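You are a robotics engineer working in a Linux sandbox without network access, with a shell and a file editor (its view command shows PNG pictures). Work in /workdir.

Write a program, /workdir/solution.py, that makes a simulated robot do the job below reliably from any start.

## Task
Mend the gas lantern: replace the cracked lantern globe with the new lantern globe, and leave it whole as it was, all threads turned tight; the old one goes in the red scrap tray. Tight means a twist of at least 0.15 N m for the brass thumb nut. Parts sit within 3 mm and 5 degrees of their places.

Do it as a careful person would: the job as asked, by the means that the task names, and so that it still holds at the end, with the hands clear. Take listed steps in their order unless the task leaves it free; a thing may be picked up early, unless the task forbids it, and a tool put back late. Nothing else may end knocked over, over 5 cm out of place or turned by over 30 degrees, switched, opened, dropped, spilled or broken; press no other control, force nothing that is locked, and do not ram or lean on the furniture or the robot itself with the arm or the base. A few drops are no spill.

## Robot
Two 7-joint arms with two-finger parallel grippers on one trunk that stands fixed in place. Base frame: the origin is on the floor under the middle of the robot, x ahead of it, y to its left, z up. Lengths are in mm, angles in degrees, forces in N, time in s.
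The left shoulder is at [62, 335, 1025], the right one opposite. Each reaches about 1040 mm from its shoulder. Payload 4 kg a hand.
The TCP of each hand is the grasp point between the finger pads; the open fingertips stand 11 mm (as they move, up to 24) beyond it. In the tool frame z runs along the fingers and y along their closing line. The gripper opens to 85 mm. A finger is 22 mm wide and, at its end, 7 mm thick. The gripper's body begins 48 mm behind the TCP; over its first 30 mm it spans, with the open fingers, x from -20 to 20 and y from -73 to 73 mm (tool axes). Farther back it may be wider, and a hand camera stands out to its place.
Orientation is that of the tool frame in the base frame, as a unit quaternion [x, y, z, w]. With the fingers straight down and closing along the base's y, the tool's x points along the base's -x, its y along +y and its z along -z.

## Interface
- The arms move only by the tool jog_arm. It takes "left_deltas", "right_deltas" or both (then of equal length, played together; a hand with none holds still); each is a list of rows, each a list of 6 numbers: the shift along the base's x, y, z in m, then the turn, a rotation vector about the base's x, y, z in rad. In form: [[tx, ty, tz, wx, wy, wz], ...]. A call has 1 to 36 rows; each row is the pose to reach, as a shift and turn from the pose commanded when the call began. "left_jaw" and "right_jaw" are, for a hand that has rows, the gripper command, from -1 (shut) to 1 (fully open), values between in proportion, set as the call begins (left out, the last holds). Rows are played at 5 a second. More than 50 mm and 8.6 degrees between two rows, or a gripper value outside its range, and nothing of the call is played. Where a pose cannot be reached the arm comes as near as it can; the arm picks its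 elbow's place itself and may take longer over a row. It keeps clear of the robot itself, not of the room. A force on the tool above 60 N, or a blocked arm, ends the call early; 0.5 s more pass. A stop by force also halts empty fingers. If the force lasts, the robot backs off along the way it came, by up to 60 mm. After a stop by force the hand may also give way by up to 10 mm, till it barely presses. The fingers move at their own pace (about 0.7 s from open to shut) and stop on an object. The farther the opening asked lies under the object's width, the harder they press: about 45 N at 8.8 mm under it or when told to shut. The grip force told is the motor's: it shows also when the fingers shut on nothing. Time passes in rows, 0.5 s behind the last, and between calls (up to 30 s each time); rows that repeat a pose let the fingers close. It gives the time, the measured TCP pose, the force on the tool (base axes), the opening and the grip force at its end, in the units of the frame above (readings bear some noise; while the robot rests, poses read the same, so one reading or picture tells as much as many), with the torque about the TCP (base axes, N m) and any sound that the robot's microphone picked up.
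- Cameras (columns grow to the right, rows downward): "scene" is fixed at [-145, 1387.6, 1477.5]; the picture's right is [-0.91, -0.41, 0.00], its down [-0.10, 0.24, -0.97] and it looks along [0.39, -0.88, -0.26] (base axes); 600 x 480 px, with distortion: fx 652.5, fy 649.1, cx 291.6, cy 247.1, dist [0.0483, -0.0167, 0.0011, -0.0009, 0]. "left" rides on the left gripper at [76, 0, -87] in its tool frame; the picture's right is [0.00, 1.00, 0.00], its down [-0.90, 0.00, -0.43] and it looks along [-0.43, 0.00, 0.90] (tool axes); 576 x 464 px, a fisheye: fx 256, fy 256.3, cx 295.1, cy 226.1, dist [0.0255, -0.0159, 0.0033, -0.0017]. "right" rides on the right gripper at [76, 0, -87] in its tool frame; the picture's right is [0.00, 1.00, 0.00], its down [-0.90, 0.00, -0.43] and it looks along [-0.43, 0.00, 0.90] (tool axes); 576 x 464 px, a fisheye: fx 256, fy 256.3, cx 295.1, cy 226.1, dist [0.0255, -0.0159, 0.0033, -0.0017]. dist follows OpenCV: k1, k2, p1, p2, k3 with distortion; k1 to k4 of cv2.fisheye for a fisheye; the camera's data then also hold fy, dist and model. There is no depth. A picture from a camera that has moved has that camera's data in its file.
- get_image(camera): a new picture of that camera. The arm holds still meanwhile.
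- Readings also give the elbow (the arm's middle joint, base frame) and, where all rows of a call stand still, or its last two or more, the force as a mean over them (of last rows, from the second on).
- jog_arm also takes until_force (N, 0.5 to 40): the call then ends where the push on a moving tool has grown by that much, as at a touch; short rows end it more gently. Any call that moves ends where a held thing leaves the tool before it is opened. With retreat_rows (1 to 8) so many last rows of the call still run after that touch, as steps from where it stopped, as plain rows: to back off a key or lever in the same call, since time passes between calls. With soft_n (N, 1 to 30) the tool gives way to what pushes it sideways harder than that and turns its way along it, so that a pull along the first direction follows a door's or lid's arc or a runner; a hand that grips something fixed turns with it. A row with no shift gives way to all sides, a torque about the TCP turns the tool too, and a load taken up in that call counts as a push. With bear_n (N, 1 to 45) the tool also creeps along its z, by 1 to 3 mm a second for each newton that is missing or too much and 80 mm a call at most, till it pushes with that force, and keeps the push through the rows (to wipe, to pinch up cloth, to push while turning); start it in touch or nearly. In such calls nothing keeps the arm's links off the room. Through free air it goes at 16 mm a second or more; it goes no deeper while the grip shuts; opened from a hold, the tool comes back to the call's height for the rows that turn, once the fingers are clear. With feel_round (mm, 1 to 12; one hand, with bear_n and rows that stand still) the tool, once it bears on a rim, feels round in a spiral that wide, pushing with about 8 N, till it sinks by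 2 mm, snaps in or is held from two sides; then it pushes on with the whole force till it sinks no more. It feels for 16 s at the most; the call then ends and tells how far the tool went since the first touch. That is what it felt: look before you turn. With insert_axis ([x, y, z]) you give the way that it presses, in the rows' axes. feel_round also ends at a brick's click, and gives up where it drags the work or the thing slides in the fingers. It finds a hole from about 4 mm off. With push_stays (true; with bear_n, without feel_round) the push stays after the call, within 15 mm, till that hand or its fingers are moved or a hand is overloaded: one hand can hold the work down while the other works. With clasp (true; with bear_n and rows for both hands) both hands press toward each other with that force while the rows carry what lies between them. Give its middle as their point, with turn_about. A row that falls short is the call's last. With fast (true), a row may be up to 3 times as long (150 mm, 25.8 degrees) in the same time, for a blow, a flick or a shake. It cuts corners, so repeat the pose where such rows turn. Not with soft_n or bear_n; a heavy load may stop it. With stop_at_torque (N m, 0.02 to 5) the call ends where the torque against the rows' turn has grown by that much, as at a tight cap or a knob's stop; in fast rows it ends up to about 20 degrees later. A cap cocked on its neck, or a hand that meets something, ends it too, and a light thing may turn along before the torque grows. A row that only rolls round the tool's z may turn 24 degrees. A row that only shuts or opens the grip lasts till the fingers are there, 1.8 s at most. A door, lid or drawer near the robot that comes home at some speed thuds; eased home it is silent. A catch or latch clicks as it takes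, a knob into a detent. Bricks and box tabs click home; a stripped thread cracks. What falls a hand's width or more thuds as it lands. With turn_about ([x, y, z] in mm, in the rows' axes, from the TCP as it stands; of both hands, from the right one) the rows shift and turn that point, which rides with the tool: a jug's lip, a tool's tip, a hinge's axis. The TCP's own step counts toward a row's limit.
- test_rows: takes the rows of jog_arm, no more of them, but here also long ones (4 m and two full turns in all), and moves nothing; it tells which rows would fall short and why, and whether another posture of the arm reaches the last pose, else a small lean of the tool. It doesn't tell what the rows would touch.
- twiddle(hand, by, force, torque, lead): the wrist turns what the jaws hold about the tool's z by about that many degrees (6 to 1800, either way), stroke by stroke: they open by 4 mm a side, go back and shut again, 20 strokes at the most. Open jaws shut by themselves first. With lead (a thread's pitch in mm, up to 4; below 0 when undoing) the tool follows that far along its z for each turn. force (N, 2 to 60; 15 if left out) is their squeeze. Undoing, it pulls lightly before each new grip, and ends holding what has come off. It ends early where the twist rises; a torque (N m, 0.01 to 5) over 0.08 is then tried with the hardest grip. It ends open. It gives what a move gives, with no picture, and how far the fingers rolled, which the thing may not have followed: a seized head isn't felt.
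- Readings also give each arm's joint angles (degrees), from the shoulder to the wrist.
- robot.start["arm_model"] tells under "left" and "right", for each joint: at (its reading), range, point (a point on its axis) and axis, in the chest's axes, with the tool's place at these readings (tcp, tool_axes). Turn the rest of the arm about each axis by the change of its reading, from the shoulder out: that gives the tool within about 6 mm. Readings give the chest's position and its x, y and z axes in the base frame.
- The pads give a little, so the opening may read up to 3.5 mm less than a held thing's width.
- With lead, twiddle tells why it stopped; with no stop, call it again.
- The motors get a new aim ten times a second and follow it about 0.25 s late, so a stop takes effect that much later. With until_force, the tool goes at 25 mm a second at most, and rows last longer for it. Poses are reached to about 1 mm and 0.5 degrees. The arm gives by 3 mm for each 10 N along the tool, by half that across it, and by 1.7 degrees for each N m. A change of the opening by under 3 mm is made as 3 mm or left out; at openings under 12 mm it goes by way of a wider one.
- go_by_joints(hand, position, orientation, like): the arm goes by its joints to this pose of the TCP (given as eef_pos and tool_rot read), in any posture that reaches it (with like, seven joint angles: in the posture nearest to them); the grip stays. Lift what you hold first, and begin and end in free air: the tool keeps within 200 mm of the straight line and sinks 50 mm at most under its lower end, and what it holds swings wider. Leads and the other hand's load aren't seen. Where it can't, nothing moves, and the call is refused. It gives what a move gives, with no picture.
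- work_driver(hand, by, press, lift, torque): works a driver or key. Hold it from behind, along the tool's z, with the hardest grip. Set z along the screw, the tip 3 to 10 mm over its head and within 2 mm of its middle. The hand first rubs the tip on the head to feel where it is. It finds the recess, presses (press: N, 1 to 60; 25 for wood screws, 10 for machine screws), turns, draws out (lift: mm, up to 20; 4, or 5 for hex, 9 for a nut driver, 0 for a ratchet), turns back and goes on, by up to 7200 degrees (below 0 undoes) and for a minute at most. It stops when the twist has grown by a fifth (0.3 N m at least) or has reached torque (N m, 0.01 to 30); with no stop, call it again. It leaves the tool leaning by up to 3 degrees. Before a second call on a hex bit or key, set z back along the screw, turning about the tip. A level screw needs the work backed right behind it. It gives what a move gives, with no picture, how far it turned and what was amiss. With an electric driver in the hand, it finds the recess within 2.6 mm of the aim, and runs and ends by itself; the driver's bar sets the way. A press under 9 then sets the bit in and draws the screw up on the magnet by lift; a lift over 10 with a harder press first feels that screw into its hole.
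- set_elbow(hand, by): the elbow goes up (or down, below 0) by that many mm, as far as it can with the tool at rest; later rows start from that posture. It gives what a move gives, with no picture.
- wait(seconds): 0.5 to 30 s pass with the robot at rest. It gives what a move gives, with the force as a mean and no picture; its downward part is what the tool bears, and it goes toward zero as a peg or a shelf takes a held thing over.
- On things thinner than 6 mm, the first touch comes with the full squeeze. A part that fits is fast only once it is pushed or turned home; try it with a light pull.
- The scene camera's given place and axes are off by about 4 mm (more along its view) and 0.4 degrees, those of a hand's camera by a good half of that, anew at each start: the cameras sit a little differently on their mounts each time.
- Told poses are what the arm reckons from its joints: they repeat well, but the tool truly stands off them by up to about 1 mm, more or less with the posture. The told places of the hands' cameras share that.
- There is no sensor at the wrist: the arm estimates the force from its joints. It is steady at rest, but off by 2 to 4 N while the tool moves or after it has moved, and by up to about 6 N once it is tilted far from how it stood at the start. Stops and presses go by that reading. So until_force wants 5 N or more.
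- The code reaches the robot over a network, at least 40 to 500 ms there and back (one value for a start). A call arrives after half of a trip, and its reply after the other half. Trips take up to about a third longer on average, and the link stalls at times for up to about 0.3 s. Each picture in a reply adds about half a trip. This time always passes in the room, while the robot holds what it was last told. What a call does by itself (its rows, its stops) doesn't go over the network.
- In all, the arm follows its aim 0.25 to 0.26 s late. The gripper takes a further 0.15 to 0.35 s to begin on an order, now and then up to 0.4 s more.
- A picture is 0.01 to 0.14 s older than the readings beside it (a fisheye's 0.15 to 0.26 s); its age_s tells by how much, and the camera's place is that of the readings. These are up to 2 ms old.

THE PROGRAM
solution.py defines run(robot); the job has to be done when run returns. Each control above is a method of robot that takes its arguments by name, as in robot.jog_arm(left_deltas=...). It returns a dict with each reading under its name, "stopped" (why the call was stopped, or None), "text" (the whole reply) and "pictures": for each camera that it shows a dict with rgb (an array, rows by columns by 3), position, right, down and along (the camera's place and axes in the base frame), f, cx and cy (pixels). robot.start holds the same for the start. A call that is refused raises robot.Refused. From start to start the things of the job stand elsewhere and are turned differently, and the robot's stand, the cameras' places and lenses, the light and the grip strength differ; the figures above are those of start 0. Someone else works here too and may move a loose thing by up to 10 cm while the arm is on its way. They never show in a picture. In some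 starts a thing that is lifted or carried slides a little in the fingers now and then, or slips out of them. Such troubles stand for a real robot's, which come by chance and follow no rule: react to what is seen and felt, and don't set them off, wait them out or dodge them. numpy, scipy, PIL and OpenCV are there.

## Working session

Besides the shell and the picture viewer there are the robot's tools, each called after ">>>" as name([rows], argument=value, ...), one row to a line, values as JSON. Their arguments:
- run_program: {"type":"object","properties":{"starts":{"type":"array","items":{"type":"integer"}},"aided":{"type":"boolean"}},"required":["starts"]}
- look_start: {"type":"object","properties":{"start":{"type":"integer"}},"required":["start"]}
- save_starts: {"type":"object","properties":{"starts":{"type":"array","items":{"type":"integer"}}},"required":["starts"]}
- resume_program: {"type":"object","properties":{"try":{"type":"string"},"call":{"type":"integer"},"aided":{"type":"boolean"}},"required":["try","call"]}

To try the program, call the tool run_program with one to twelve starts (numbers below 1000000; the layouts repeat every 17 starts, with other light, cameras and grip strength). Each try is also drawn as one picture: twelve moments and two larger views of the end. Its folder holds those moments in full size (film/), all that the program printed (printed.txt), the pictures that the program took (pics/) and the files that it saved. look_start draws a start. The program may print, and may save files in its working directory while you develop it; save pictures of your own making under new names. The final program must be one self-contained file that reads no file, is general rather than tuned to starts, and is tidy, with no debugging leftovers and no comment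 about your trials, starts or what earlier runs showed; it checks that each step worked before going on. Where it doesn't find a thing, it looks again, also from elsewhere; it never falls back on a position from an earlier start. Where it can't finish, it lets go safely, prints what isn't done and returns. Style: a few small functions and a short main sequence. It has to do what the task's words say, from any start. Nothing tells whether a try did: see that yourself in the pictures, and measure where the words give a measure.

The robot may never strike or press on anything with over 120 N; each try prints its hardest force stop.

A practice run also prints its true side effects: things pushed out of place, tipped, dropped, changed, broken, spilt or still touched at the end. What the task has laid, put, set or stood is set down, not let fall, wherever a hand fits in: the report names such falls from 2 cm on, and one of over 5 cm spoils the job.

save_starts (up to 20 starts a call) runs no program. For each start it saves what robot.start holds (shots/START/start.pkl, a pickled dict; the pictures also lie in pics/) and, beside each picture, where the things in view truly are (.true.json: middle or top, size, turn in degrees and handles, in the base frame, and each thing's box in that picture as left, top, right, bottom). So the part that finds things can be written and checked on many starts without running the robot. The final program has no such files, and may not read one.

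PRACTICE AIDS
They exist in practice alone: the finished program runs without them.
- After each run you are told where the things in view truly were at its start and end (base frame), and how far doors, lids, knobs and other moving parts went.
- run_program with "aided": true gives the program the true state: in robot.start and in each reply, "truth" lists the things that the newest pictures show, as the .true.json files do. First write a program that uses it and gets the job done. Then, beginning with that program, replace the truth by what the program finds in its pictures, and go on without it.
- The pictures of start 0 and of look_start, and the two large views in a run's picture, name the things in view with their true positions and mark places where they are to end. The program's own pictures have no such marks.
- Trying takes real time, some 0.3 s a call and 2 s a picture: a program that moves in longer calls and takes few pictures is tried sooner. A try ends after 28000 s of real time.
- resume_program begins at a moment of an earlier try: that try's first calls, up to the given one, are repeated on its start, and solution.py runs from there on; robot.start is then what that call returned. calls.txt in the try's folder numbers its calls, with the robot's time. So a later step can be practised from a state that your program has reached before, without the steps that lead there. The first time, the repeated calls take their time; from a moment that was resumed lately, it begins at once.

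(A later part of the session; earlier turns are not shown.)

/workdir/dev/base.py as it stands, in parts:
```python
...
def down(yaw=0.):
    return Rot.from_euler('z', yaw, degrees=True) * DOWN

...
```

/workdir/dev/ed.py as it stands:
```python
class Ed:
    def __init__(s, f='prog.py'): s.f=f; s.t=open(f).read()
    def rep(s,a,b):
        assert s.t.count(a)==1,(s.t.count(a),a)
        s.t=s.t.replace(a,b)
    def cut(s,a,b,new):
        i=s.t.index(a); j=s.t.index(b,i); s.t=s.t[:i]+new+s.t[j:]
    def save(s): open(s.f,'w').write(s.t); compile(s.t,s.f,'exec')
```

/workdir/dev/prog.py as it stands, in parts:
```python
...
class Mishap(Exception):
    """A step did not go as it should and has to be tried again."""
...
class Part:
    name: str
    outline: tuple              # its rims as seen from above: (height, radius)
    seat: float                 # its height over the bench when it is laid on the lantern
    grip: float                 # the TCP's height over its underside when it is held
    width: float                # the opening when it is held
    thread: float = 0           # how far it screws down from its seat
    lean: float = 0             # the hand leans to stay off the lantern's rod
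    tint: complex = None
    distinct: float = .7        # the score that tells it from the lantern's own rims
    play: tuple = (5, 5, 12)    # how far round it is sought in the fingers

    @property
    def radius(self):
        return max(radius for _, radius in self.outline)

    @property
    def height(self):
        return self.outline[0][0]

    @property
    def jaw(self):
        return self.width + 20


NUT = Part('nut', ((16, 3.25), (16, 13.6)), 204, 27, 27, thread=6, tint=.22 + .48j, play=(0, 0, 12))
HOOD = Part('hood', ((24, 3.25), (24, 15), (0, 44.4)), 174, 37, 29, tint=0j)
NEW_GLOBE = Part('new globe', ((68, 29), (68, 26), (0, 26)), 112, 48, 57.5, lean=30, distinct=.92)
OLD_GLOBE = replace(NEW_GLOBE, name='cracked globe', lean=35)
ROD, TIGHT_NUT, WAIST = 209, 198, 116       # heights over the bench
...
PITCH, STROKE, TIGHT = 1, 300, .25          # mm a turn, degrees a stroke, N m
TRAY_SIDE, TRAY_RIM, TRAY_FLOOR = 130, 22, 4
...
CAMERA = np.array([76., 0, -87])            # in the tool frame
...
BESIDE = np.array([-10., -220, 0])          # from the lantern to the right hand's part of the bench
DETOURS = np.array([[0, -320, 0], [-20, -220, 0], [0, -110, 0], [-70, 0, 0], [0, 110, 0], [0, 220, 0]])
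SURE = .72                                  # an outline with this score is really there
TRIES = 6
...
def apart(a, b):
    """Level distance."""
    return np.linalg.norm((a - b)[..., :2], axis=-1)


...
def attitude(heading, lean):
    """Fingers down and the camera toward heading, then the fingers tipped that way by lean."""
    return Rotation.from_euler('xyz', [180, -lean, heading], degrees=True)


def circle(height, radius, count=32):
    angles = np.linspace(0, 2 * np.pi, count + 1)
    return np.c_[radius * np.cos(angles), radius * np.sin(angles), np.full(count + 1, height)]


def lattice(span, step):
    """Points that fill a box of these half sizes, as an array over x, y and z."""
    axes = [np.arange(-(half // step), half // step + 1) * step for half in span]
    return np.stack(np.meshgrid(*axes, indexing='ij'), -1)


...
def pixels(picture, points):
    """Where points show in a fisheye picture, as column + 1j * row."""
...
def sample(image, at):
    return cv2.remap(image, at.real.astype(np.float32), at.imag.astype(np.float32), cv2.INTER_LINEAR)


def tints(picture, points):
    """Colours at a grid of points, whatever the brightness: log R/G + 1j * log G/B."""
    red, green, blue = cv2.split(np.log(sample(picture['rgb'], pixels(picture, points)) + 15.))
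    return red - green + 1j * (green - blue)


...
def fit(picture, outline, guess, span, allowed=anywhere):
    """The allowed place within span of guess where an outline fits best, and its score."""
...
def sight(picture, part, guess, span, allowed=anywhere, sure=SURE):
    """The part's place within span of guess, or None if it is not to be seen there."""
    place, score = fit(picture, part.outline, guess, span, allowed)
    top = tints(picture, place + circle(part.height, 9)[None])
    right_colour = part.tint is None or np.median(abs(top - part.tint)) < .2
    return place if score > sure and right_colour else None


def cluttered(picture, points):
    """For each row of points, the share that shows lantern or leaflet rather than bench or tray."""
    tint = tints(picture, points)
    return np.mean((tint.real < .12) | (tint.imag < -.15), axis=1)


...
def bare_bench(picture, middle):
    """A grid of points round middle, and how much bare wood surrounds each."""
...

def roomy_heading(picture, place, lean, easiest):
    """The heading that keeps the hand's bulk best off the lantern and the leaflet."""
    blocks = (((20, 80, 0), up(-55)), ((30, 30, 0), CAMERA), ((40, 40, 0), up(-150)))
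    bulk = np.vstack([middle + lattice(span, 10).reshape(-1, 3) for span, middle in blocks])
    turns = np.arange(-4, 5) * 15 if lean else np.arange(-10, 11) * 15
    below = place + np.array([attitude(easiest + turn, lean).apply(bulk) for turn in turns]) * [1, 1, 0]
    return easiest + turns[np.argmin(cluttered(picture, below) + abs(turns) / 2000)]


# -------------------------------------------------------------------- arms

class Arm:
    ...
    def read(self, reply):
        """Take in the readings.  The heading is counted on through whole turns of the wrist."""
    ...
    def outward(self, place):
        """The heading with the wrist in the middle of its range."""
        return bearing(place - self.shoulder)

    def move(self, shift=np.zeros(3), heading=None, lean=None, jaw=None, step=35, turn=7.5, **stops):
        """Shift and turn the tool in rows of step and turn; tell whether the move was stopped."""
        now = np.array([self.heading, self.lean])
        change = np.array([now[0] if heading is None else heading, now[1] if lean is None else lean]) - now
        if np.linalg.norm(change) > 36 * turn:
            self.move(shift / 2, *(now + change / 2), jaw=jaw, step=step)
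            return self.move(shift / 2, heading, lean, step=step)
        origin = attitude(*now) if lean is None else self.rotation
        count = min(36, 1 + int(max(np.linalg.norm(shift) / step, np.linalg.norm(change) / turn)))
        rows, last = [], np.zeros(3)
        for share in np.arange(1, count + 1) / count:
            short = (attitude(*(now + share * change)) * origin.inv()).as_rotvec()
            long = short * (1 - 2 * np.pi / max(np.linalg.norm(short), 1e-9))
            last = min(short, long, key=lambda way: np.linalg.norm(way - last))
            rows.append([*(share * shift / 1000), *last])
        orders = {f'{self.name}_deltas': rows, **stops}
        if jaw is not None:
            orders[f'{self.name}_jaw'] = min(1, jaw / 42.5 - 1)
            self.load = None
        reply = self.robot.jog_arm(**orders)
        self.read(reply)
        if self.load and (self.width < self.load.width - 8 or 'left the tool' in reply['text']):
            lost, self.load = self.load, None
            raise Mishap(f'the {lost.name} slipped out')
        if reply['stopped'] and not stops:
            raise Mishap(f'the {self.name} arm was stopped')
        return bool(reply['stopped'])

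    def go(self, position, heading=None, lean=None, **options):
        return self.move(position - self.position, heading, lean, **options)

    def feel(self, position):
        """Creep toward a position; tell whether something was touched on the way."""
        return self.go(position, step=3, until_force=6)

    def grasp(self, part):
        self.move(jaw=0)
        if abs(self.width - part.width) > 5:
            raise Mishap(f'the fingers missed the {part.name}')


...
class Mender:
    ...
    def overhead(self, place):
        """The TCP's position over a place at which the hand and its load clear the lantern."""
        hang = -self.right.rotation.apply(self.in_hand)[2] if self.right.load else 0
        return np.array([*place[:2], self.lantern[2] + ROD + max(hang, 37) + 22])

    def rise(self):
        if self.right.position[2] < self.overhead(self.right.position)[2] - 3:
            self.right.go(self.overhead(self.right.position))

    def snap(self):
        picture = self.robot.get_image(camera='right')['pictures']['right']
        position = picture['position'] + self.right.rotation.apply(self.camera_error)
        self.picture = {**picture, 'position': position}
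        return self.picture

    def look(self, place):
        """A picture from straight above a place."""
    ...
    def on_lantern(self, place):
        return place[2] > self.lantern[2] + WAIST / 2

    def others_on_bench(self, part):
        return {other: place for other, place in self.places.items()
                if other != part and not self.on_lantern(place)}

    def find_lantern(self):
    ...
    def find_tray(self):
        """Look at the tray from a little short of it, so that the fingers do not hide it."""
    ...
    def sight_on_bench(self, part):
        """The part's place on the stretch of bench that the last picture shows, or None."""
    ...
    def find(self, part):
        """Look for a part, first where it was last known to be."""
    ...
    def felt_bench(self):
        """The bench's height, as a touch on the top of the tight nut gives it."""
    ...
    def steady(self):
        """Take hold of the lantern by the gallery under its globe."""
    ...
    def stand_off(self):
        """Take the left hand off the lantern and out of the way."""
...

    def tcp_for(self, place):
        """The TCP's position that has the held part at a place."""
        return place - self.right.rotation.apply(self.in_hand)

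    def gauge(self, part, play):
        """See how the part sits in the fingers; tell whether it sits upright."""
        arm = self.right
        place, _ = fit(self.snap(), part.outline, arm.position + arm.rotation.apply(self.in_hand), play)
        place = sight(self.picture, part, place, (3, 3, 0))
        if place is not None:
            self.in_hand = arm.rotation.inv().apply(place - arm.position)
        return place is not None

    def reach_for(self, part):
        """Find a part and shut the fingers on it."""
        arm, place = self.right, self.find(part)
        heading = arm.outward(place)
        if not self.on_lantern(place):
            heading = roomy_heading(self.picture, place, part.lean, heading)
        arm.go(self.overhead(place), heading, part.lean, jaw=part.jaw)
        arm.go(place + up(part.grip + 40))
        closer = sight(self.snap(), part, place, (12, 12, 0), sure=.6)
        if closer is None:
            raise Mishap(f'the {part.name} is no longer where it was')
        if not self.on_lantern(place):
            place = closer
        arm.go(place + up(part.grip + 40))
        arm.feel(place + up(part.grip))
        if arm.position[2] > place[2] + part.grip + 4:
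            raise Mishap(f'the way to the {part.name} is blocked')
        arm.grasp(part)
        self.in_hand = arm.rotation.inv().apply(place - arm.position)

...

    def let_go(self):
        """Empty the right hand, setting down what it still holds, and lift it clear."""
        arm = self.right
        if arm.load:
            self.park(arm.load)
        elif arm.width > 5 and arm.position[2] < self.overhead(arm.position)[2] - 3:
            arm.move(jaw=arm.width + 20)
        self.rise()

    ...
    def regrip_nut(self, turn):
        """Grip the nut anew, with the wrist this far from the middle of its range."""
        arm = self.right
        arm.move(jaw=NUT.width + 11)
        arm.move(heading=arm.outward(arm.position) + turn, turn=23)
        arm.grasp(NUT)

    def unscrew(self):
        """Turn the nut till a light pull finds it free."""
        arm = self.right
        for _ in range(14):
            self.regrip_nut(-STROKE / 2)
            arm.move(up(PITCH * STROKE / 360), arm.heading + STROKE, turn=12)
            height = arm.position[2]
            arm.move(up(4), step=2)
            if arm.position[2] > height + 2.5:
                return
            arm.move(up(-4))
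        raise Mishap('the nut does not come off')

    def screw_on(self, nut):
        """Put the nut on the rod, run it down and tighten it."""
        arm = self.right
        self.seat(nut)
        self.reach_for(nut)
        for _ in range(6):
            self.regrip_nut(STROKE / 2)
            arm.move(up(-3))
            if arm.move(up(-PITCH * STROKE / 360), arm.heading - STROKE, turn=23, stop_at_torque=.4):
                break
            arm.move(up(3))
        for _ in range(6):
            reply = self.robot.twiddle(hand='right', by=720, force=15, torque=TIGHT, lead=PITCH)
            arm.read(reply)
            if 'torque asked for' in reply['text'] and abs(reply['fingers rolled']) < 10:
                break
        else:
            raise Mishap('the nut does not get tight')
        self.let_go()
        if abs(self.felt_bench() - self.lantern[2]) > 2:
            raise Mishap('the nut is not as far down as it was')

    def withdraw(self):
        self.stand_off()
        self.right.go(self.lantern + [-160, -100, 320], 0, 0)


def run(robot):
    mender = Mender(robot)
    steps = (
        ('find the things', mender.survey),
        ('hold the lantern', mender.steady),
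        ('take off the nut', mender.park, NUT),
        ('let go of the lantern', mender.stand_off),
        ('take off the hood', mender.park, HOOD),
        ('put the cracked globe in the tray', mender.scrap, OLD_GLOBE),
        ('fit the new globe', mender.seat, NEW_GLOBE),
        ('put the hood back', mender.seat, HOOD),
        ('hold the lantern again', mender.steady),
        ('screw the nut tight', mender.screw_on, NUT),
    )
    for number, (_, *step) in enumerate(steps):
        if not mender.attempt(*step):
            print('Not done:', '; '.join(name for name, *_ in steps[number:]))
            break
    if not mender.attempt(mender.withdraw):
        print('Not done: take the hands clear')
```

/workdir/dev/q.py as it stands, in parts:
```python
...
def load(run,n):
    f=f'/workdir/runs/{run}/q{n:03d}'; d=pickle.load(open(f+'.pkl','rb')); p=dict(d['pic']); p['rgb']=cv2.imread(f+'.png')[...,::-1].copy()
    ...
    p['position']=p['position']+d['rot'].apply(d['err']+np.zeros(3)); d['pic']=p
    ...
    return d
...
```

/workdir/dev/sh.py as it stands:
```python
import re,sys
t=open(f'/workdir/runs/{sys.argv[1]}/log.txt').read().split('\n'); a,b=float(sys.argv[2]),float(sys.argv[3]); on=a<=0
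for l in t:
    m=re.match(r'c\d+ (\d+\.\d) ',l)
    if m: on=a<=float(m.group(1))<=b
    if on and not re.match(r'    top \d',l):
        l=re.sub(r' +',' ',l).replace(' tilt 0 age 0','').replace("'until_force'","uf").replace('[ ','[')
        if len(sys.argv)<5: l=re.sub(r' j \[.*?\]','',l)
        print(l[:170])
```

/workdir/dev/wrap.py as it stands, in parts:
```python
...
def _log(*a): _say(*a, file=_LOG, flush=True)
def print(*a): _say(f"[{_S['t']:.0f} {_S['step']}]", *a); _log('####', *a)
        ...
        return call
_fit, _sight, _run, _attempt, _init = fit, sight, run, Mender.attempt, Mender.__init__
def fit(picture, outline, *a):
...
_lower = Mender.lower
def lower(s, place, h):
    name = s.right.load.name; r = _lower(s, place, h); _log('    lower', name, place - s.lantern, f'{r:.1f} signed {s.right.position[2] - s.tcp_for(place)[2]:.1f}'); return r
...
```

```bash
cd /workdir/dev; cp prog.py prog_016.py; python - <<'E'
from ed import Ed
e=Ed()
e.rep("""    width: float                # the opening when it is held
""","""    width: float                # the opening when it is held
    spot: float                 # how far beside the lantern it waits
""")
e.rep("204, 27, 27, thread=6","204, 27, 27, 205, thread=6")
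e.rep("174, 37, 29, tint=0j","174, 37, 29, 115, tint=0j")
e.rep("112, 48, 57.5, lean=30","112, 48, 57.5, 305, lean=30")
e.rep("""SURE = .72 ""","""BERTH, HEADROOM = 112, 22                   # a carried part's way round the lantern's axis, and over things
SURE = .72 """)
e.cut("def roomy_heading(","# -------------------------------------------------------------------- arms",'''def roomy_heading(picture, places, lean, easiest):
    """The heading that keeps the hand's bulk best off the lantern and the leaflet at all the places."""
    blocks = (((20, 80, 0), up(-55)), ((30, 30, 0), CAMERA), ((40, 40, 0), up(-150)))
    bulk = np.vstack([middle + lattice(span, 10).reshape(-1, 3) for span, middle in blocks])
    turns = np.arange(-4, 5) * 15 if lean else np.arange(-9, 10) * 15
    shadows = np.array([attitude(easiest + turn, lean).apply(bulk) for turn in turns]) * [1, 1, 0]
    clutter = np.max([0 * turns, *(cluttered(picture, place + shadows) for place in places)], axis=0)
    return easiest + turns[np.argmin(clutter + abs(turns) / 5000)]


''')
e.rep('''        """Shift and turn the tool in rows of step and turn; tell whether the move was stopped."""
''','''        """Turn the tool and take it through one or more shifts; tell whether the move was stopped."""
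''')
e.rep('''        count = min(36, 1 + int(max(np.linalg.norm(shift) / step, np.linalg.norm(change) / turn)))
''','''        way = np.vstack([np.zeros(3), shift])
        marks = np.r_[0, np.linalg.norm(np.diff(way, axis=0), axis=1).cumsum()]
        count = min(36, 1 + int(max(marks[-1] / step, np.linalg.norm(change) / turn)))
''')
e.rep("rows.append([*(share * shift / 1000), *last])","rows.append([*(np.interp(share * marks[-1], marks, axis) / 1000 for axis in way.T), *last])")
e.rep("max(hang, 37) + 22])","max(hang, 37) + HEADROOM])")
e.cut("    def reach_for(self, part):","    def let_go(self):",'''    def route(self, part, start, goal):
        """Places from above start to above goal that keep a part just clear of all it passes."""
        way = np.linspace(start, goal, 60)
        ends = [apart(end, self.lantern) - 1 for end in (start, goal) if not self.on_lantern(end)]
        things = [(self.lantern, min([BERTH + part.lean, *ends]), ROD), (self.tray, TRAY_SIDE, TRAY_RIM)]
        for other, place in self.others_on_bench(part).items():
            things.append((place, other.radius + part.radius + 45, other.height))
        tops = [height * (apart(way, place) < reach) for place, reach, height in things]
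        way[:, 2] = self.lantern[2] + np.max(tops, axis=0) + HEADROOM
        return way

    def heading_for(self, part, start, goal):
        """One heading for the whole of a part's route."""
        way = self.route(part, start, goal)
        low = way[way[:, 2] < self.lantern[2] + ROD]
        low[:, 2] = self.lantern[2]
        return roomy_heading(self.picture, low, part.lean, self.right.outward((start + goal) / 2))

    def reach_for(self, part, goal):
        """Find a part and shut the fingers on it, in a way that suits its goal."""
        arm, place = self.right, self.find(part)
        arm.go(self.overhead(place), self.heading_for(part, place, goal), part.lean, jaw=part.jaw)
        arm.go(place + up(part.grip + 40))
        closer = sight(self.snap(), part, place, (12, 12, 0), sure=.6)
        if closer is None:
            raise Mishap(f'the {part.name} is no longer where it was')
        if not self.on_lantern(place):
            place = closer
        arm.go(place + up(part.grip + 40))
        arm.feel(place + up(part.grip))
        if arm.position[2] > place[2] + part.grip + 4:
            raise Mishap(f'the way to the {part.name} is blocked')
        arm.grasp(part)
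        self.in_hand = arm.rotation.inv().apply(place - arm.position)

    def take(self, part, goal):
        """Lift a part a little from wherever it is."""
        arm = self.right
        self.reach_for(part, goal)
        self.gauge(part, (6, 6, 0))
        arm.load, gripped_at = part, arm.position
        if arm.feel(gripped_at + up(HEADROOM)):
            arm.go(gripped_at)
            arm.load = None
            raise Mishap(f'the {part.name} is stuck')

    def bring(self, part, goal):
        """Carry a part to above a goal, low over the bench so that it cannot fall far."""
        arm = self.right
        if arm.load:
            arm.move(heading=self.heading_for(part, self.held_place(), goal))
        else:
            self.take(part, goal)
        way = self.tcp_for(self.route(part, self.held_place(), goal))
        arm.go(way[0], step=10)
        arm.go(way)
        self.places[part] = goal

    def lower(self, place):
        """Let the held part down on a place; tell how far off that level it came to rest."""
        touched = self.right.feel(self.tcp_for(place - up(10)))
        return abs(self.held_place()[2] - place[2]) if touched else np.inf

    def set_down(self, part, place):
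        self.bring(part, place)
        if self.lower(place) > 14:
            raise Mishap(f'the {part.name} found no room to stand')
        self.right.move(jaw=part.jaw)
        self.rise()

    def park(self, part):
        """Put a part on bare bench, as near to its spot as there is room."""
        middle = self.lantern + BESIDE
        plan, room = bare_bench(self.look(middle), middle)
        margins = [room - part.radius - 12, apart(plan, self.lantern) - BERTH, 0 * room]
        for other, place in self.others_on_bench(part).items():
            seen = self.sight_on_bench(other) if apart(place, middle) < 200 else None
            self.places[other] = place if seen is None else seen
            margins.append(apart(plan, self.places[other]) - max(part.radius + other.radius + 25, 85))
        merit = np.min(margins, axis=0) - apart(plan, self.lantern - [0, part.spot, 0]) / 10
        self.set_down(part, plan.reshape(-1, 3)[merit.argmax()])

    def scrap(self, part):
        self.set_down(part, self.find_tray())
        if apart(self.find(part), self.find_tray()) > TRAY_SIDE / 2:
            raise Mishap(f'the {part.name} is not in the tray')

    def seat(self, part):
        """Put a part on the lantern, feeling round a little if it does not go down."""
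        arm, lift = self.right, up(ROD + 12 - part.seat)
        place = self.find_lantern() + up(part.seat)
        self.bring(part, place)
        for nudge in np.vstack([np.zeros((2, 3)), circle(0, 1.4, 6)[1:]]):
            arm.go(self.tcp_for(place + lift))
            if not self.gauge(part, part.play):
                raise Mishap(f'the {part.name} sits askew in the fingers')
            arm.go(self.tcp_for(place + nudge + lift))
            if self.lower(place + nudge) < 3:
                break
        else:
            raise Mishap(f'the {part.name} does not go down on its seat')
        arm.move(jaw=part.jaw)
        if apart(self.find(part), self.lantern) > 3:
            raise Mishap(f'the {part.name} is off its seat')

''')
e.rep('''    def tcp_for(self, place):''','''    def held_place(self):
        return self.right.position + self.right.rotation.apply(self.in_hand)

    def tcp_for(self, place):''')
e.rep("place, _ = fit(self.snap(), part.outline, arm.position + arm.rotation.apply(self.in_hand), play)","place, _ = fit(self.snap(), part.outline, self.held_place(), play)")
e.cut("    def unscrew(self):","    def withdraw(self):",'''    def unscrew(self):
        """Turn the nut till a light pull finds it free."""
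        arm = self.right
        for _ in range(14):
            self.regrip_nut(-STROKE / 2)
            arm.move(up(PITCH * STROKE / 360), arm.heading + STROKE, turn=12)
            height = arm.position[2]
            arm.move(up(4), step=2)
            free = arm.position[2] > height + 2.5
            arm.move(up(-4))
            if free:
                return
        raise Mishap('the nut does not come off')

    def tighten(self):
        """Run the nut down the rod and turn it till it stands firm against the torque."""
        arm = self.right
        for _ in range(6):
            self.regrip_nut(STROKE / 2)
            arm.move(up(-3))
            if arm.move(up(-PITCH * STROKE / 360), arm.heading - STROKE, turn=23, stop_at_torque=.4):
                break
            arm.move(up(3))
        for _ in range(6):
            reply = self.robot.twiddle(hand='right', by=720, force=15, torque=TIGHT, lead=PITCH)
            arm.read(reply)
            if 'torque asked for' in reply['text'] and abs(reply['fingers rolled']) < 10:
                return
        raise Mishap('the nut does not get tight')

    def work_nut(self, turning):
        """Turn the nut while the left hand holds the lantern."""
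        self.steady()
        self.reach_for(NUT, self.lantern + up(NUT.seat))
        turning()
        self.let_go()
        self.stand_off()

    def take_off_nut(self):
        self.stand_off()
        if self.on_lantern(self.find(NUT)):
            self.work_nut(self.unscrew)
        self.park(NUT)

    def screw_on_nut(self):
        self.stand_off()
        if not self.on_lantern(self.find(NUT)):
            self.seat(NUT)
        self.work_nut(self.tighten)
        if abs(self.felt_bench() - self.lantern[2]) > 2:
            raise Mishap('the nut is not as far down as it was')

''')
e.cut("        ('hold the lantern', mender.steady),","    )\n    for number",'''        ('make room beside the lantern', mender.park, NEW_GLOBE),
        ('take off the nut', mender.take_off_nut),
        ('take off the hood', mender.park, HOOD),
        ('put the cracked globe in the tray', mender.scrap, OLD_GLOBE),
        ('fit the new globe', mender.seat, NEW_GLOBE),
        ('put the hood back', mender.seat, HOOD),
        ('screw the nut tight', mender.screw_on_nut),
''')
e.save()
w=Ed('wrap.py')
w.cut("def lower(s, place, h):","Mender.attempt, Mender.__init__","""def lower(s, place):
    name = s.right.load.name; r = _lower(s, place); _log('    lower', name, place - s.lantern, f'{r:.1f} signed {s.right.position[2] - s.tcp_for(place)[2]:.1f}')
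    if r > 3 and s.on_lantern(place): print('MISS', round(r, 1))
    return r
""")
w.save()
E
cat > t20.py <<'E'
import q, prog as P, numpy as np, glob, re, types
up=P.up
for r in sorted(glob.glob('/workdir/runs/01[56]*')):
    run=r.split('/')[-1]; log=open(r+'/log.txt').read()
    def pics(step):
        m=re.search(r'== '+step+r'\n(.*?)(\n== |\Z)',log,re.S); return [int(x) for x in re.findall(r'  pic (\d+)',m[1])] if m else []
    ph=pics('park hood') or pics('carry hood park')
    if not ph: continue
    out=[run[4:]]
    m=P.Mender.__new__(P.Mender); m.right=P.Arm.__new__(P.Arm); m.right.shoulder=np.array([62.,-335,1025])
    for n in ph[:3]:
        d=q.load(run,n); L=d['base']['purple gas lantern']; L[2]=860; m.lantern=L; m.tray=np.array(d['truth']['red scrap tray']['centre']); m.picture=d['pic']; m.places={}
        rel=(d['pic']['position']-L)[:2].round()
        top=L+up(174)
        if abs(rel[1])<20: out+=['top',round(m.heading_for(P.HOOD,top,L+[0,-115,0])),round(m.heading_for(P.NUT,top,L+[0,-205,0])),'old',round(m.heading_for(P.OLD_GLOBE,top,m.tray*[1,1,0]+up(864)))]
        elif abs(rel[1]+220)<30: out+=['side',round(m.heading_for(P.HOOD,L+[0,-115,0],top)),round(m.heading_for(P.NUT,L+[0,-205,0],top)),'new',round(m.heading_for(P.NEW_GLOBE,L+[0,-305,0],top)),round(m.heading_for(P.NEW_GLOBE,L+[0,-115,0],L+[0,-305,0]))]
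    print(*out, 'outward', round(m.right.outward(L)))
E
python t20.py
```

```text
start17 top -88 -77 old 26 outward 37
start18 top -84 -72 old 2 outward 41
start19 top -76 -65 old -18 outward 34
start20 top -88 -92 old 28 outward 37
start21 top -78 -53 old 22 outward 33
start22 top -80 -70 old 7 outward 30
start23 top -85 -60 old -27 outward 25
start24 top -102 -106 old -30 outward 24
start21 side -63 -53 new 77 70 top -63 -83 old 22 outward 33
start25 side -57 -61 new 9 18 top -102 -106 old -30 outward 23
start26 side -55 -60 new 70 48 top -85 -75 old -25 outward 25
start28 side 42 37 new 47 40 top -93 -98 old 9 outward 33
start29 side -48 -53 new 47 70 top -93 -98 old 7 outward 33
```

```bash
cd /workdir/dev; cat > t21.py <<'E'
import q, prog as P, numpy as np, glob, re, cv2
up=P.up; ims=[]
for run in ('016_start28','016_start29','016_start25'):
    log=open(f'/workdir/runs/{run}/log.txt').read()
    m=re.search(r'== park hood\n(.*?)(\n== |\Z)',log,re.S); n=[int(x) for x in re.findall(r'  pic (\d+)',m[1])][0]
    d=q.load(run,n); L=d['base']['purple gas lantern']; L[2]=860; pic=d['pic']
    mid=L+P.BESIDE; plan,room=P.bare_bench(pic,mid); t=P.tints(pic,plan); c=(t.real<.12)|(t.imag<-.15)
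    rgb=P.sample(pic['rgb'],P.pixels(pic,plan)); print(run,np.median(t.real),np.median(t.imag))
    g=lambda a:np.dstack([a]*3).astype(np.uint8)
    ims.append(np.hstack([rgb,g(c*255),g(np.clip(room*3,0,255))]))
cv2.imwrite('/workdir/tmp/a.png',cv2.resize(np.vstack(ims),None,fx=2,fy=2)[...,::-1])
E
python t21.py
```

```text
016_start28 0.3001045924503378 0.27541197985996657
016_start29 0.25654183171605816 0.25982511794881535
016_start25 0.26596354849713855 0.2578291093020999
```

View /workdir/tmp/a.png

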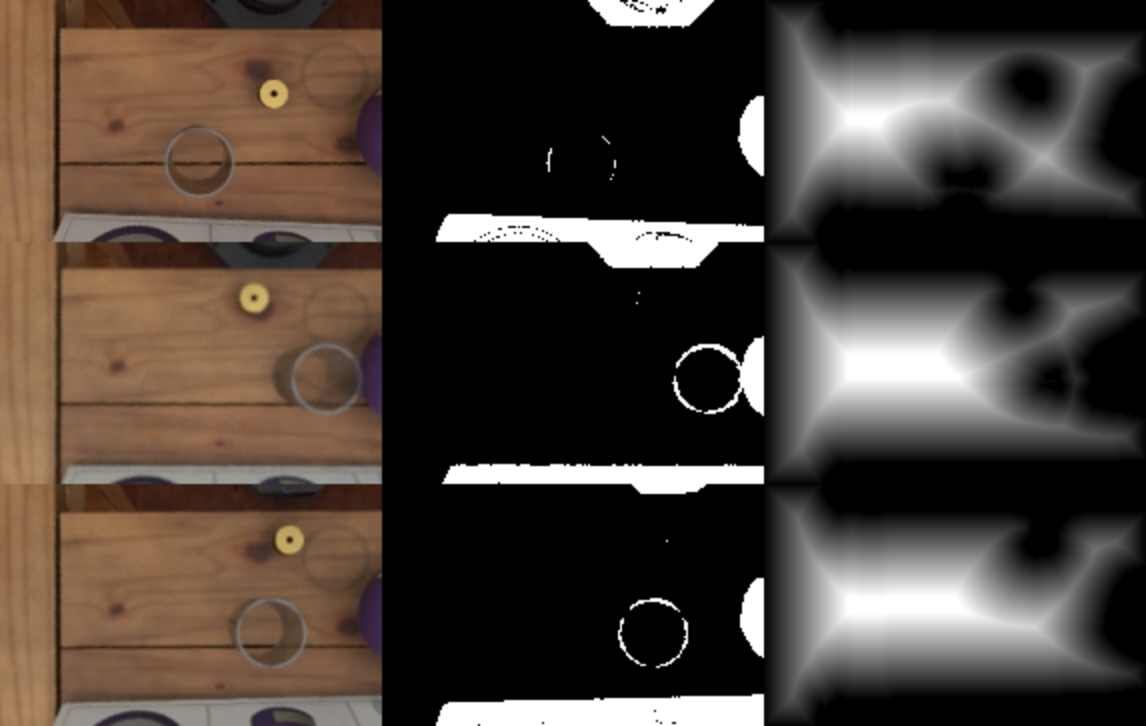

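```bash
cd /workdir/dev; python - <<'E'
from ed import Ed
e=Ed()
e.cut("def roomy_heading(","# -------------------------------------------------------------------- arms",'')
e.rep('''def circle(height''','''def circle(height''')
e.cut("    def heading_for(self","    def reach_for(self",'''    def heading_for(self, part, start, goal):
        """The heading that keeps the hand's bulk best off the lantern and the leaflet along a route."""
        way, easiest = self.route(part, start, goal), self.right.outward((start + goal) / 2)
        turns = np.arange(-4, 5) * 15 if part.lean else np.arange(-9, 10) * 15
        shadows = np.array([footprint(easiest + turn, part.lean) for turn in turns]) + up(self.lantern[2])
        trouble = np.zeros(len(turns))
        for x, y, _ in way[way[:, 2] < self.lantern[2] + ROD]:
            below = shadows + [x, y, 0]
            close = np.mean(apart(below, self.lantern) < 85, axis=1)
            trouble = np.maximum(trouble, close + cluttered(self.picture, below))
        return easiest + turns[np.argmin(trouble + abs(turns) / 5000)]

''')
e.rep('''# ------------------------------------------------------------------ vision
''','''def footprint(heading, lean):
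    """Level offsets from the TCP that the gripper's body, the camera and the wrist cover."""
    blocks = (((20, 80, 0), up(-55)), ((30, 30, 0), CAMERA), ((40, 40, 0), up(-150)))
    bulk = np.vstack([middle + lattice(span, 10).reshape(-1, 3) for span, middle in blocks])
    return attitude(heading, lean).apply(bulk) * [1, 1, 0]


# ------------------------------------------------------------------ vision
''')
e.rep("204, 27, 27, 205,","204, 27, 27, 210,")
e.rep("112, 48, 57.5, 305,","112, 48, 57.5, 310,")
e.save()
E
time python t20.py; cd ..; cat dev/prog.py dev/wrap.py > solution.py
```

```text
start17 top -88 -77 old 11 outward 37
start18 top -84 -72 old 2 outward 41
start19 top -106 -80 old -18 outward 34
start20 top -88 -92 old 13 outward 37
start21 top -78 -68 old 7 outward 33
start22 top -110 -70 old 7 outward 30
start23 top -70 -90 old -27 outward 25
start24 top -102 -106 old -30 outward 24
start21 side -78 -83 new 77 40 top -78 -68 old 7 outward 33
start25 side -87 -76 new 39 33 top -72 -76 old -30 outward 23
start26 side -85 -75 new 70 48 top -85 -90 old -25 outward 25
start28 side -108 -68 new 47 40 top -93 -98 old 9 outward 33
start29 side -93 -68 new 47 40 top -93 -98 old -8 outward 33
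real	0m1.141s
user	0m1.231s
sys	0m0.060s
```

>>> run_program(starts=[21,27,13,32], aided=true)

```text
start 21: the program ran to its end; ended at 910 s after 460 calls; force stops 0; side effects: none; picture: runs/022_start21/film.png
truly, at the start (base frame, mm): new lantern globe middle [501.0, -187.0, 894.0], turned -16.0 degrees; lantern hood middle [505.0, -50.0, 1046.0], turned -90.0 degrees; brass thumb nut middle [505.0, -50.0, 1066.0], turned -90.0 degrees; cracked lantern globe middle [505.0, -50.0, 1006.0], turned -90.0 degrees; red scrap tray top [604.0, 115.0, 864.0], turned -93.0 degrees; purple gas lantern middle [505.0, -50.0, 964.0], turned -90.0 degrees; lantern leaflet middle [694.0, -180.0, 993.0], turned -90.0 degrees; red scrap tray middle [604.0, 115.0, 872.0], turned -93.0 degrees
truly, at the end (base frame, mm): new lantern globe middle [504.0, -52.0, 1006.0], turned -13.0 degrees; lantern hood middle [503.0, -52.0, 1046.0], turned -86.0 degrees; brass thumb nut middle [503.0, -51.0, 1066.0], turned 12.0 degrees; cracked lantern globe middle [596.0, 113.0, 898.0], turned -91.0 degrees; red scrap tray top [604.0, 115.0, 864.0], turned -93.0 degrees; purple gas lantern middle [503.0, -51.0, 964.0], turned -91.0 degrees; lantern leaflet middle [694.0, -180.0, 993.0], turned -90.0 degrees
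truly, parts that move: roti press handle turns from 0 (shut) to 80 (open) degrees: -0 at the start, -0 to -0 on the way, -0 at the end; pressure lamp air pump slides from 0 (shut) to 35 (open) mm: -0 at the start, -0 to -0 on the way, -0 at the end; pressure lamp spark button slides from 0 (shut) to 4 (open) mm: -0 at the start, -0 to -0 on the way, -0 at the end; coconut press plate slides from 0 (shut) to 122 (open) mm: 0 at the start, 0 to 0 on the way, 0 at the end; pressure lamp fuel valve turns from 0 (shut) to 120 (open) degrees: 0 at the start, 0 to 0 on the way, 0 at the end
[291 take_off_nut ] Mishap: the nut is stuck.
[376 take_off_nut ] Mishap: the nut is stuck.
[620 seat hood] MISS 11.7
[661 screw_on_nut ] TCP [   0.6 -210.5   45.2]
[661 screw_on_nut ] Mishap: the nut slipped out.
[910 withdraw ] cam [-1.1 -0.4  0.6] bench 859.4 pics 92 margins [(0.13, 'hood', 53), (0.18, 'new globe', 62)] cpu 26

start 27: the program ran to its end; ended at 727 s after 343 calls; force stops 0; side effects: none; picture: runs/022_start27/film.png
truly, at the start (base frame, mm): new lantern globe middle [556.0, -172.0, 894.0], turned 67.0 degrees; lantern hood middle [555.0, -50.0, 1046.0], turned -90.0 degrees; brass thumb nut middle [555.0, -50.0, 1066.0], turned -90.0 degrees; cracked lantern globe middle [555.0, -50.0, 1006.0], turned -90.0 degrees; red scrap tray top [553.0, 190.0, 864.0], turned -78.0 degrees; purple gas lantern middle [555.0, -50.0, 964.0], turned -90.0 degrees; red scrap tray middle [553.0, 190.0, 872.0], turned -78.0 degrees
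truly, at the end (base frame, mm): new lantern globe middle [556.0, -50.0, 1006.0], turned 65.0 degrees; lantern hood middle [555.0, -50.0, 1046.0], turned -91.0 degrees; brass thumb nut middle [555.0, -49.0, 1066.0], turned 79.0 degrees; cracked lantern globe middle [551.0, 186.0, 898.0], turned -93.0 degrees; red scrap tray top [553.0, 190.0, 864.0], turned -78.0 degrees; purple gas lantern middle [555.0, -49.0, 964.0], turned -90.0 degrees; lantern leaflet middle [744.0, -180.0, 993.0], turned -90.0 degrees; red scrap tray middle [553.0, 190.0, 872.0], turned -78.0 degrees
truly, parts that move: roti press handle turns from 0 (shut) to 80 (open) degrees: -0 at the start, -0 to -0 on the way, -0 at the end; pressure lamp air pump slides from 0 (shut) to 35 (open) mm: -0 at the start, -0 to -0 on the way, -0 at the end; pressure lamp spark button slides from 0 (shut) to 4 (open) mm: -0 at the start, -0 to -0 on the way, -0 at the end; coconut press plate slides from 0 (shut) to 122 (open) mm: 0 at the start, 0 to 0 on the way, 0 at the end; pressure lamp fuel valve turns from 0 (shut) to 120 (open) degrees: 0 at the start, 0 to 0 on the way, 0 at the end
[397 seat new globe] Mishap: the new globe is no longer where it was.
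[727 withdraw ] cam [-4.2  0.1  2.2] bench 859.7 pics 68 margins [(0.17, 'hood', 31), (0.18, 'new globe', 48)] cpu 21

start 13: the program ran to its end; ended at 404 s after 237 calls; force stops 0; side effects: none; picture: runs/022_start13/film.png
truly, at the start (base frame, mm): new lantern globe middle [497.0, -207.0, 894.0], turned -3.0 degrees; lantern hood middle [505.0, -50.0, 1046.0], turned -90.0 degrees; brass thumb nut middle [505.0, -50.0, 1066.0], turned -90.0 degrees; cracked lantern globe middle [505.0, -50.0, 1006.0], turned -90.0 degrees; red scrap tray top [600.0, 125.0, 864.0], turned -91.0 degrees; purple gas lantern middle [505.0, -50.0, 964.0], turned -90.0 degrees; red scrap tray middle [600.0, 125.0, 872.0], turned -91.0 degrees; lantern leaflet middle [694.0, -180.0, 993.0], turned -90.0 degrees
truly, at the end (base frame, mm): new lantern globe middle [504.0, -357.0, 894.0], turned -3.0 degrees; lantern hood middle [506.0, -50.0, 1046.0], turned -90.0 degrees; brass thumb nut middle [587.0, -133.0, 873.0], turned 93.0 degrees; cracked lantern globe middle [506.0, -50.0, 1006.0], turned -90.0 degrees; red scrap tray top [600.0, 125.0, 864.0], turned -91.0 degrees; purple gas lantern middle [506.0, -50.0, 964.0], turned -90.0 degrees; lantern leaflet middle [694.0, -180.0, 993.0], turned -90.0 degrees
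truly, parts that move: roti press handle turns from 0 (shut) to 80 (open) degrees: -0 at the start, -0 to -0 on the way, -0 at the end; pressure lamp air pump slides from 0 (shut) to 35 (open) mm: -0 at the start, -0 to -0 on the way, -0 at the end; pressure lamp spark button slides from 0 (shut) to 4 (open) mm: -0 at the start, -0 to -0 on the way, -0 at the end; coconut press plate slides from 0 (shut) to 122 (open) mm: 0 at the start, 0 to 0 on the way, 0 at the end; pressure lamp fuel valve turns from 0 (shut) to 120 (open) degrees: 0 at the start, 0 to 0 on the way, 0 at the end
[281 take_off_nut ] TCP [  -0.5 -111.6  203.2]
[281 take_off_nut ] Mishap: the nut slipped out.
[305 take_off_nut ] Mishap: the nut was not found.
[329 take_off_nut ] Mishap: the nut was not found.
[351 take_off_nut ] Mishap: the nut was not found.
[375 take_off_nut ] Mishap: the nut was not found.
[399 take_off_nut ] Mishap: the nut was not found.
[399 take_off_nut ] Not done: take off the nut; take off the hood; put the cracked globe in the tray; fit the new globe; put the hood back; screw the nut tight
[404 withdraw ] cam [-2.   2.8  3.1] bench 859.4 pics 67 margins [(0.25, 'new globe', 24), (0.32, 'new globe', 11)] cpu 24

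start 32: the program ran to its end; ended at 255 s after 123 calls; force stops 0; side effects: gl globe is still touched; picture: runs/022_start32/film.png
truly, at the start (base frame, mm): new lantern globe middle [543.0, -119.0, 894.0], turned -150.0 degrees; lantern hood middle [555.0, 0.0, 1046.0], turned -90.0 degrees; brass thumb nut middle [555.0, 0.0, 1066.0], turned -90.0 degrees; cracked lantern globe middle [555.0, 0.0, 1006.0], turned -90.0 degrees; red scrap tray top [534.0, 160.0, 864.0], turned -93.0 degrees; purple gas lantern middle [555.0, 0.0, 964.0], turned -90.0 degrees; red scrap tray middle [534.0, 160.0, 872.0], turned -93.0 degrees
truly, at the end (base frame, mm): new lantern globe middle [597.0, -290.0, 894.0], turned 128.0 degrees; lantern hood middle [555.0, 0.0, 1046.0], turned -90.0 degrees; brass thumb nut middle [555.0, 0.0, 1066.0], turned -90.0 degrees; cracked lantern globe middle [555.0, 0.0, 1006.0], turned -90.0 degrees; red scrap tray top [534.0, 160.0, 864.0], turned -93.0 degrees; lantern leaflet middle [739.0, -133.0, 993.0], turned -92.0 degrees; purple gas lantern middle [555.0, 0.0, 964.0], turned -90.0 degrees; pressure lamp air pump middle [605.0, -595.0, 1024.0], slid to -0.0 (shut 0.0, open 35.0); pressure lamp middle [517.0, -601.0, 1051.0], turned 0.0 degrees; pressure lamp spark button middle [436.0, -616.0, 944.0], slid to -0.0 (shut 0.0, open 4.0); roti press handle middle [890.0, -90.0, 1017.0], turned to -0.0 degrees (shut 0.0, open 80.0); hand brush middle [1070.0, -280.0, 899.0], turned -180.0 degrees; red scrap tray middle [534.0, 160.0, 872.0], turned -93.0 degrees
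truly, parts that move: roti press handle turns from 0 (shut) to 80 (open) degrees: -0 at the start, -0 to -0 on the way, -0 at the end; pressure lamp air pump slides from 0 (shut) to 35 (open) mm: -0 at the start, -0 to -0 on the way, -0 at the end; pressure lamp spark button slides from 0 (shut) to 4 (open) mm: -0 at the start, -0 to -0 on the way, -0 at the end; pressure lamp fuel valve turns from 0 (shut) to 120 (open) degrees: 0 at the start, 0 to 0 on the way, 0 at the end
[89 park new globe] Mishap: the new globe found no room to stand.
[104 park new globe] Mishap: the new globe found no room to stand.
[119 park new globe] Mishap: the new globe found no room to stand.
[135 park new globe] Mishap: the new globe found no room to stand.
[150 park new globe] Mishap: the new globe found no room to stand.
[165 park new globe] Mishap: the new globe found no room to stand.
[165 park new globe] Not done: make room beside the lantern; take off the nut; take off the hood; put the cracked globe in the tray; fit the new globe; put the hood back; screw the nut tight
[181 withdraw ] Mishap: the new globe found no room to stand.
[196 withdraw ] Mishap: the new globe found no room to stand.
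[212 withdraw ] Mishap: the new globe found no room to stand.
[226 withdraw ] Mishap: the new globe found no room to stand.
[240 withdraw ] Mishap: the new globe found no room to stand.
[255 withdraw ] Mishap: the new globe found no room to stand.
[255 withdraw ] Not done: take the hands clear
[255 withdraw ] cam [-0.9  1.7  1.6] bench 859.6 pics 27 margins [(0.36, 'new globe', 10), (0.4, 'new globe', 14)] cpu 9
```

```bash
cd /workdir; python dev/sh.py 022_start32 62 122; echo; python dev/sh.py 022_start13 268 290; echo;  python dev/sh.py 022_start21 255 292 | grep -v "^c.* l \["
```

```text
c28 63.4 r [474.6 -148.4 1128.1] h24 l-0 w 85.1 F [-0.3 0.3 -0.1] 
 pic 11 call 29
 sight new globe (8, 8, 0) [543.6 -118.4 859.6] 1.13 err [0.6 0.6 -0.4]
c30 65.7 r [379.3 2.9 1127.9] h47 l0 w 85.1 F [-0.8 -0.6 -0.6] 
 pic 12 call 31
== park new globe
c32 68.5 r [471.9 -236.8 1126.8] h14 l-0 w 85.1 F [-0.5 1.6 -0.2] 
 pic 13 call 33
c34 70.2 r [474.7 -148. 1128.2] h24 l-0 w 85.1 F [0.8 -0.5 0.8] 
 pic 14 call 35
 sight new globe (130, 150, 0) [543.4 -118.3 859.6] 1.12 err [0.4 0.7 -0.4]
c36 73.2 r [543.6 -119.3 1127.1] h44 l30 w 78.1 F [0.2 0.9 1.8] 
c37 75.3 r [543. -118.8 947.1] h44 l30 w 78.1 F [0.5 0.5 2.4] 
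 pic 15 call 38
 sight new globe (12, 12, 0) [544.2 -118.1 859.6] 1.34 err [1.2 0.9 -0.4]
c39 76.7 r [544.6 -117.8 948.1] h44 l30 w 78.1 F [0.4 0.2 1.8] 
c40 80.2 r [544.4 -118.4 908.1] h44 l30 w 78.1 F [1.4 0.5 2.6] {uf: 6} 
c41 82.2 r [544.4 -118.2 908.3] h44 l30 w 55.9 F [1.1 0.6 5.4] 
 pic 16 call 42
 sight new globe (3, 3, 0) [544.7 -118.8 859.6] 1.26 err [0.7 0.2 -0.4]
 gauge new globe [0.5 -0.7 0. ] True
c43 85.0 r [544.3 -117.8 930.2] h44 l30 w 55.9 F [0.4 -0.2 -0.5] {uf: 6} 
c44 86.0 r [544.1 -118. 929.7] h44 l30 w 55.9 F [0.5 -0.4 -0.4] 
c45 88.0 r [554.3 -306.3 931.4] h44 l30 w 56.2 F [0.5 2.1 3.5] 
c46 89.2 r [553.8 -307.4 931.5] h44 l30 w 56.2 F [-0.1 0.8 2.7] {uf: 6} STOP 
 lower new globe [0. -310. 0.] 23.2 signed 23.2
#### Mishap: the new globe found no room to stand.
c47 91.2 r [554.7 -306.7 1139.2] h44 l30 w 56.2 F [0. 0.7 0.1] 
c48 93.2 r [523. -223.2 1139.5] h14 l30 w 56.2 F [0.2 -0.6 0.6] 
 pic 17 call 49
c50 96.2 r [523.5 -222.8 1139.5] h-51 l30 w 56.2 F [-3.2 -0.9 -1.2] 
c51 101.1 r [523.8 -223.3 931.4] h-51 l30 w 56.2 F [-1.8 -1.3 3.5] 
c52 102.5 r [595.6 -294.5 931.3] h-51 l30 w 56.2 F [-4.7 -0.9 4.6] 
c53 103.8 r [595.5 -294.6 931.4] h-51 l30 w 56.2 F [-4. -0.7 1.4] {uf: 6} STOP 
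 lower new globe [40. -298. 0.] 23.1 signed 23.1
#### Mishap: the new globe found no room to stand.
c54 105.8 r [595.7 -294.7 1139.4] h-51 l30 w 55.9 F [-1.7 -1.6 -1.2] 
c55 108.3 r [523.4 -222.8 1139.8] h14 l30 w 55.9 F [0. -0.5 0.1] 
 pic 18 call 56
c57 111.4 r [523.9 -223.2 1139.4] h-52 l30 w 55.9 F [-3.6 -1.3 -0.5] 
c58 116.3 r [524.5 -223.7 932.7] h-52 l30 w 55.9 F [-2.9 -2.4 7.6] 
c59 117.9 r [597.5 -297.1 932.2] h-52 l30 w 55.9 F [-3.4 1.3 9. ] 
c60 119.1 r [598.2 -298.3 932.1] h-52 l30 w 55.9 F [-2.9 0.5 0.4] {uf: 6} STOP 
 lower new globe [42. -302. 0.] 23.8 signed 23.8
#### Mishap: the new globe found no room to stand.
c61 121.1 r [597.3 -299.3 1139.5] h-52 l30 w 55.9 F [-2. -0.3 -0.8] 

c134 268.6 r [505.5 -50.6 1126.6] h-83 l0 w 47.2 F [0.4 0.1 -0.7] 
c135 269.4 r [504.8 -49.5 1130.1] h-83 l0 w 47.2 F [0.5 0. -2.2] 
 pic 26 call 136
 sight nut (12, 12, 0) [505.6 -48.6 1063.1] 1.47 err [-0.4 1.4 -0.9]
c137 270.5 r [505.9 -49.8 1130.2] h-83 l0 w 47.2 F [0. 1. -2.2] 
c138 273.9 r [505.1 -49. 1090.3] h-83 l0 w 47.2 F [0.8 1.3 0.9] {uf: 6} 
c139 275.8 r [505. -49.1 1090.4] h-83 l0 w 27.9 F [0.1 1.1 0.8] 
 pic 27 call 140
 sight nut (3, 3, 0) [505.6 -49.2 1063.1] 1.45 err [-0.4 0.8 -0.9]
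 gauge nut [0.4 0.4 0. ] True
c141 278.3 r [504.8 -48.9 1112.4] h-83 l0 w 27.9 F [1.7 0.6 -0.3] {uf: 6} 
c142 279.1 r [504.7 -49.1 1118.1] h-83 l0 w 27.9 F [2.2 0.6 0.4] 
c143 280.7 r [504.6 -161. 1062.6] h-83 l0 w 0.0 F [1.3 1.1 1.9] STOP heard: thud | stopped in row 5 (right hand): the held thing left the tool; the commanded pose is now 
#### TCP [-0.5 -111.6 203.2]
#### Mishap: the nut slipped out.
c144 281.7 r [504.6 -160.8 1127.3] h-83 l0 w 0.0 F [1.2 1.7 0.2] 
c145 282.6 l [329.2 379.6 1199.4] h125 l-20 w 85.3 F [-0.7 0.7 -0.6] 
c146 283.4 l [330. 380.5 1200.4] h125 l-20 w 85.3 F [-1.6 0.2 -0.4] 
c147 287.2 r [441.4 -90.9 1127.7] h33 l0 w 85.3 F [2.2 1.3 1.5] 
 pic 28 call 148
 top tip [505.3 -50. 859.4] 1.05 ('err', array([-0.7, 0. ]), 0)
 sight nut (5, 5, 6) None 1.12 true [587. -133. 865.] tilt 90 age 0
c149 288.5 r [441.5 -90.8 1127.5] h33 l-0 w 85.3 F [2. 1.3 1.5] 
 pic 29 call 150
 sight nut (130, 150, 0) None 0.75 true [587. -133. 865.] tilt 90 age 0
c151 290.0 r [373.9 -95.2 1127. ] h38 l-0 w 85.3 F [1.2 1.2 -0.1] 
 pic 30 call 152
 sight nut (130, 150, 0) None 0.79 true [587. -133. 865.] tilt 90 age 0

c123 255.5 r [505.4 -50.3 1088.9] h-177 l-0 w 27.6 F [-1.2 0.3 -0.8] 
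c124 257.1 r [505.5 -50.2 1088.6] h-177 l-0 w 48.1 F [-0.3 -0.2 -0.3] 
c125 258.2 r [504.9 -50.6 1127.8] h-177 l-0 w 48.1 F [0. -0.5 -1.3] 
c130 271.2 r [420.2 -282. 1127.2] h8 l0 w 84.8 F [0.2 0.1 -0.6] 
 pic 24 call 131
 sight new globe (130, 150, 0) [506.3 -361.2 859.4] 0.95 err [1.3 -0.2 -0.6]
c132 275.0 r [441.8 -92.8 1127.2] h32 l-0 w 84.8 F [0.2 -0.8 -0.3] 
 pic 25 call 133
 top tip [504.8 -50.7 859.4] 1.14 ('err', array([-0.2, -0.7]), 0)
 sight nut (5, 5, 6) [504.8 -50.8 1062.5] 1.41 err [-0.2 -0.8 -1.5]
c134 280.2 r [504.6 -50.3 1127.7] h-83 l0 w 46.8 F [0.3 -0.9 -0.7] 
c135 281.1 r [504.6 -50.3 1130. ] h-82 l0 w 46.8 F [0.3 -0.9 -0.9] 
 pic 26 call 136
 sight nut (12, 12, 0) [504.9 -50. 1062.5] 1.33 err [-0.1 -0. -1.5]
c137 282.4 r [505.2 -51.1 1128.5] h-82 l0 w 46.8 F [0.3 -0.9 -0.4] 
c138 285.9 r [504.3 -50.7 1090. ] h-82 l0 w 46.8 F [0.1 -0.4 0. ] {uf: 6} 
c139 287.9 r [504.4 -50.6 1090.1] h-82 l0 w 28.1 F [0.5 -0.5 0.1] 
 pic 27 call 140
 sight nut (3, 3, 0) [504.8 -49.9 1062.5] 1.30 err [-0.2 0.1 -1.5]
 gauge nut [-0.1 0.9 -0. ] True
c141 289.6 r [504.7 -51.3 1090. ] h-83 l0 w 27.6 F [0.5 -2.4 -0.5] {uf: 6} STOP 
c142 290.6 r [504.3 -50.2 1090.6] h-82 l0 w 27.6 F [0.8 -3.3 -0.3] 
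#### Mishap: the nut is stuck.
```

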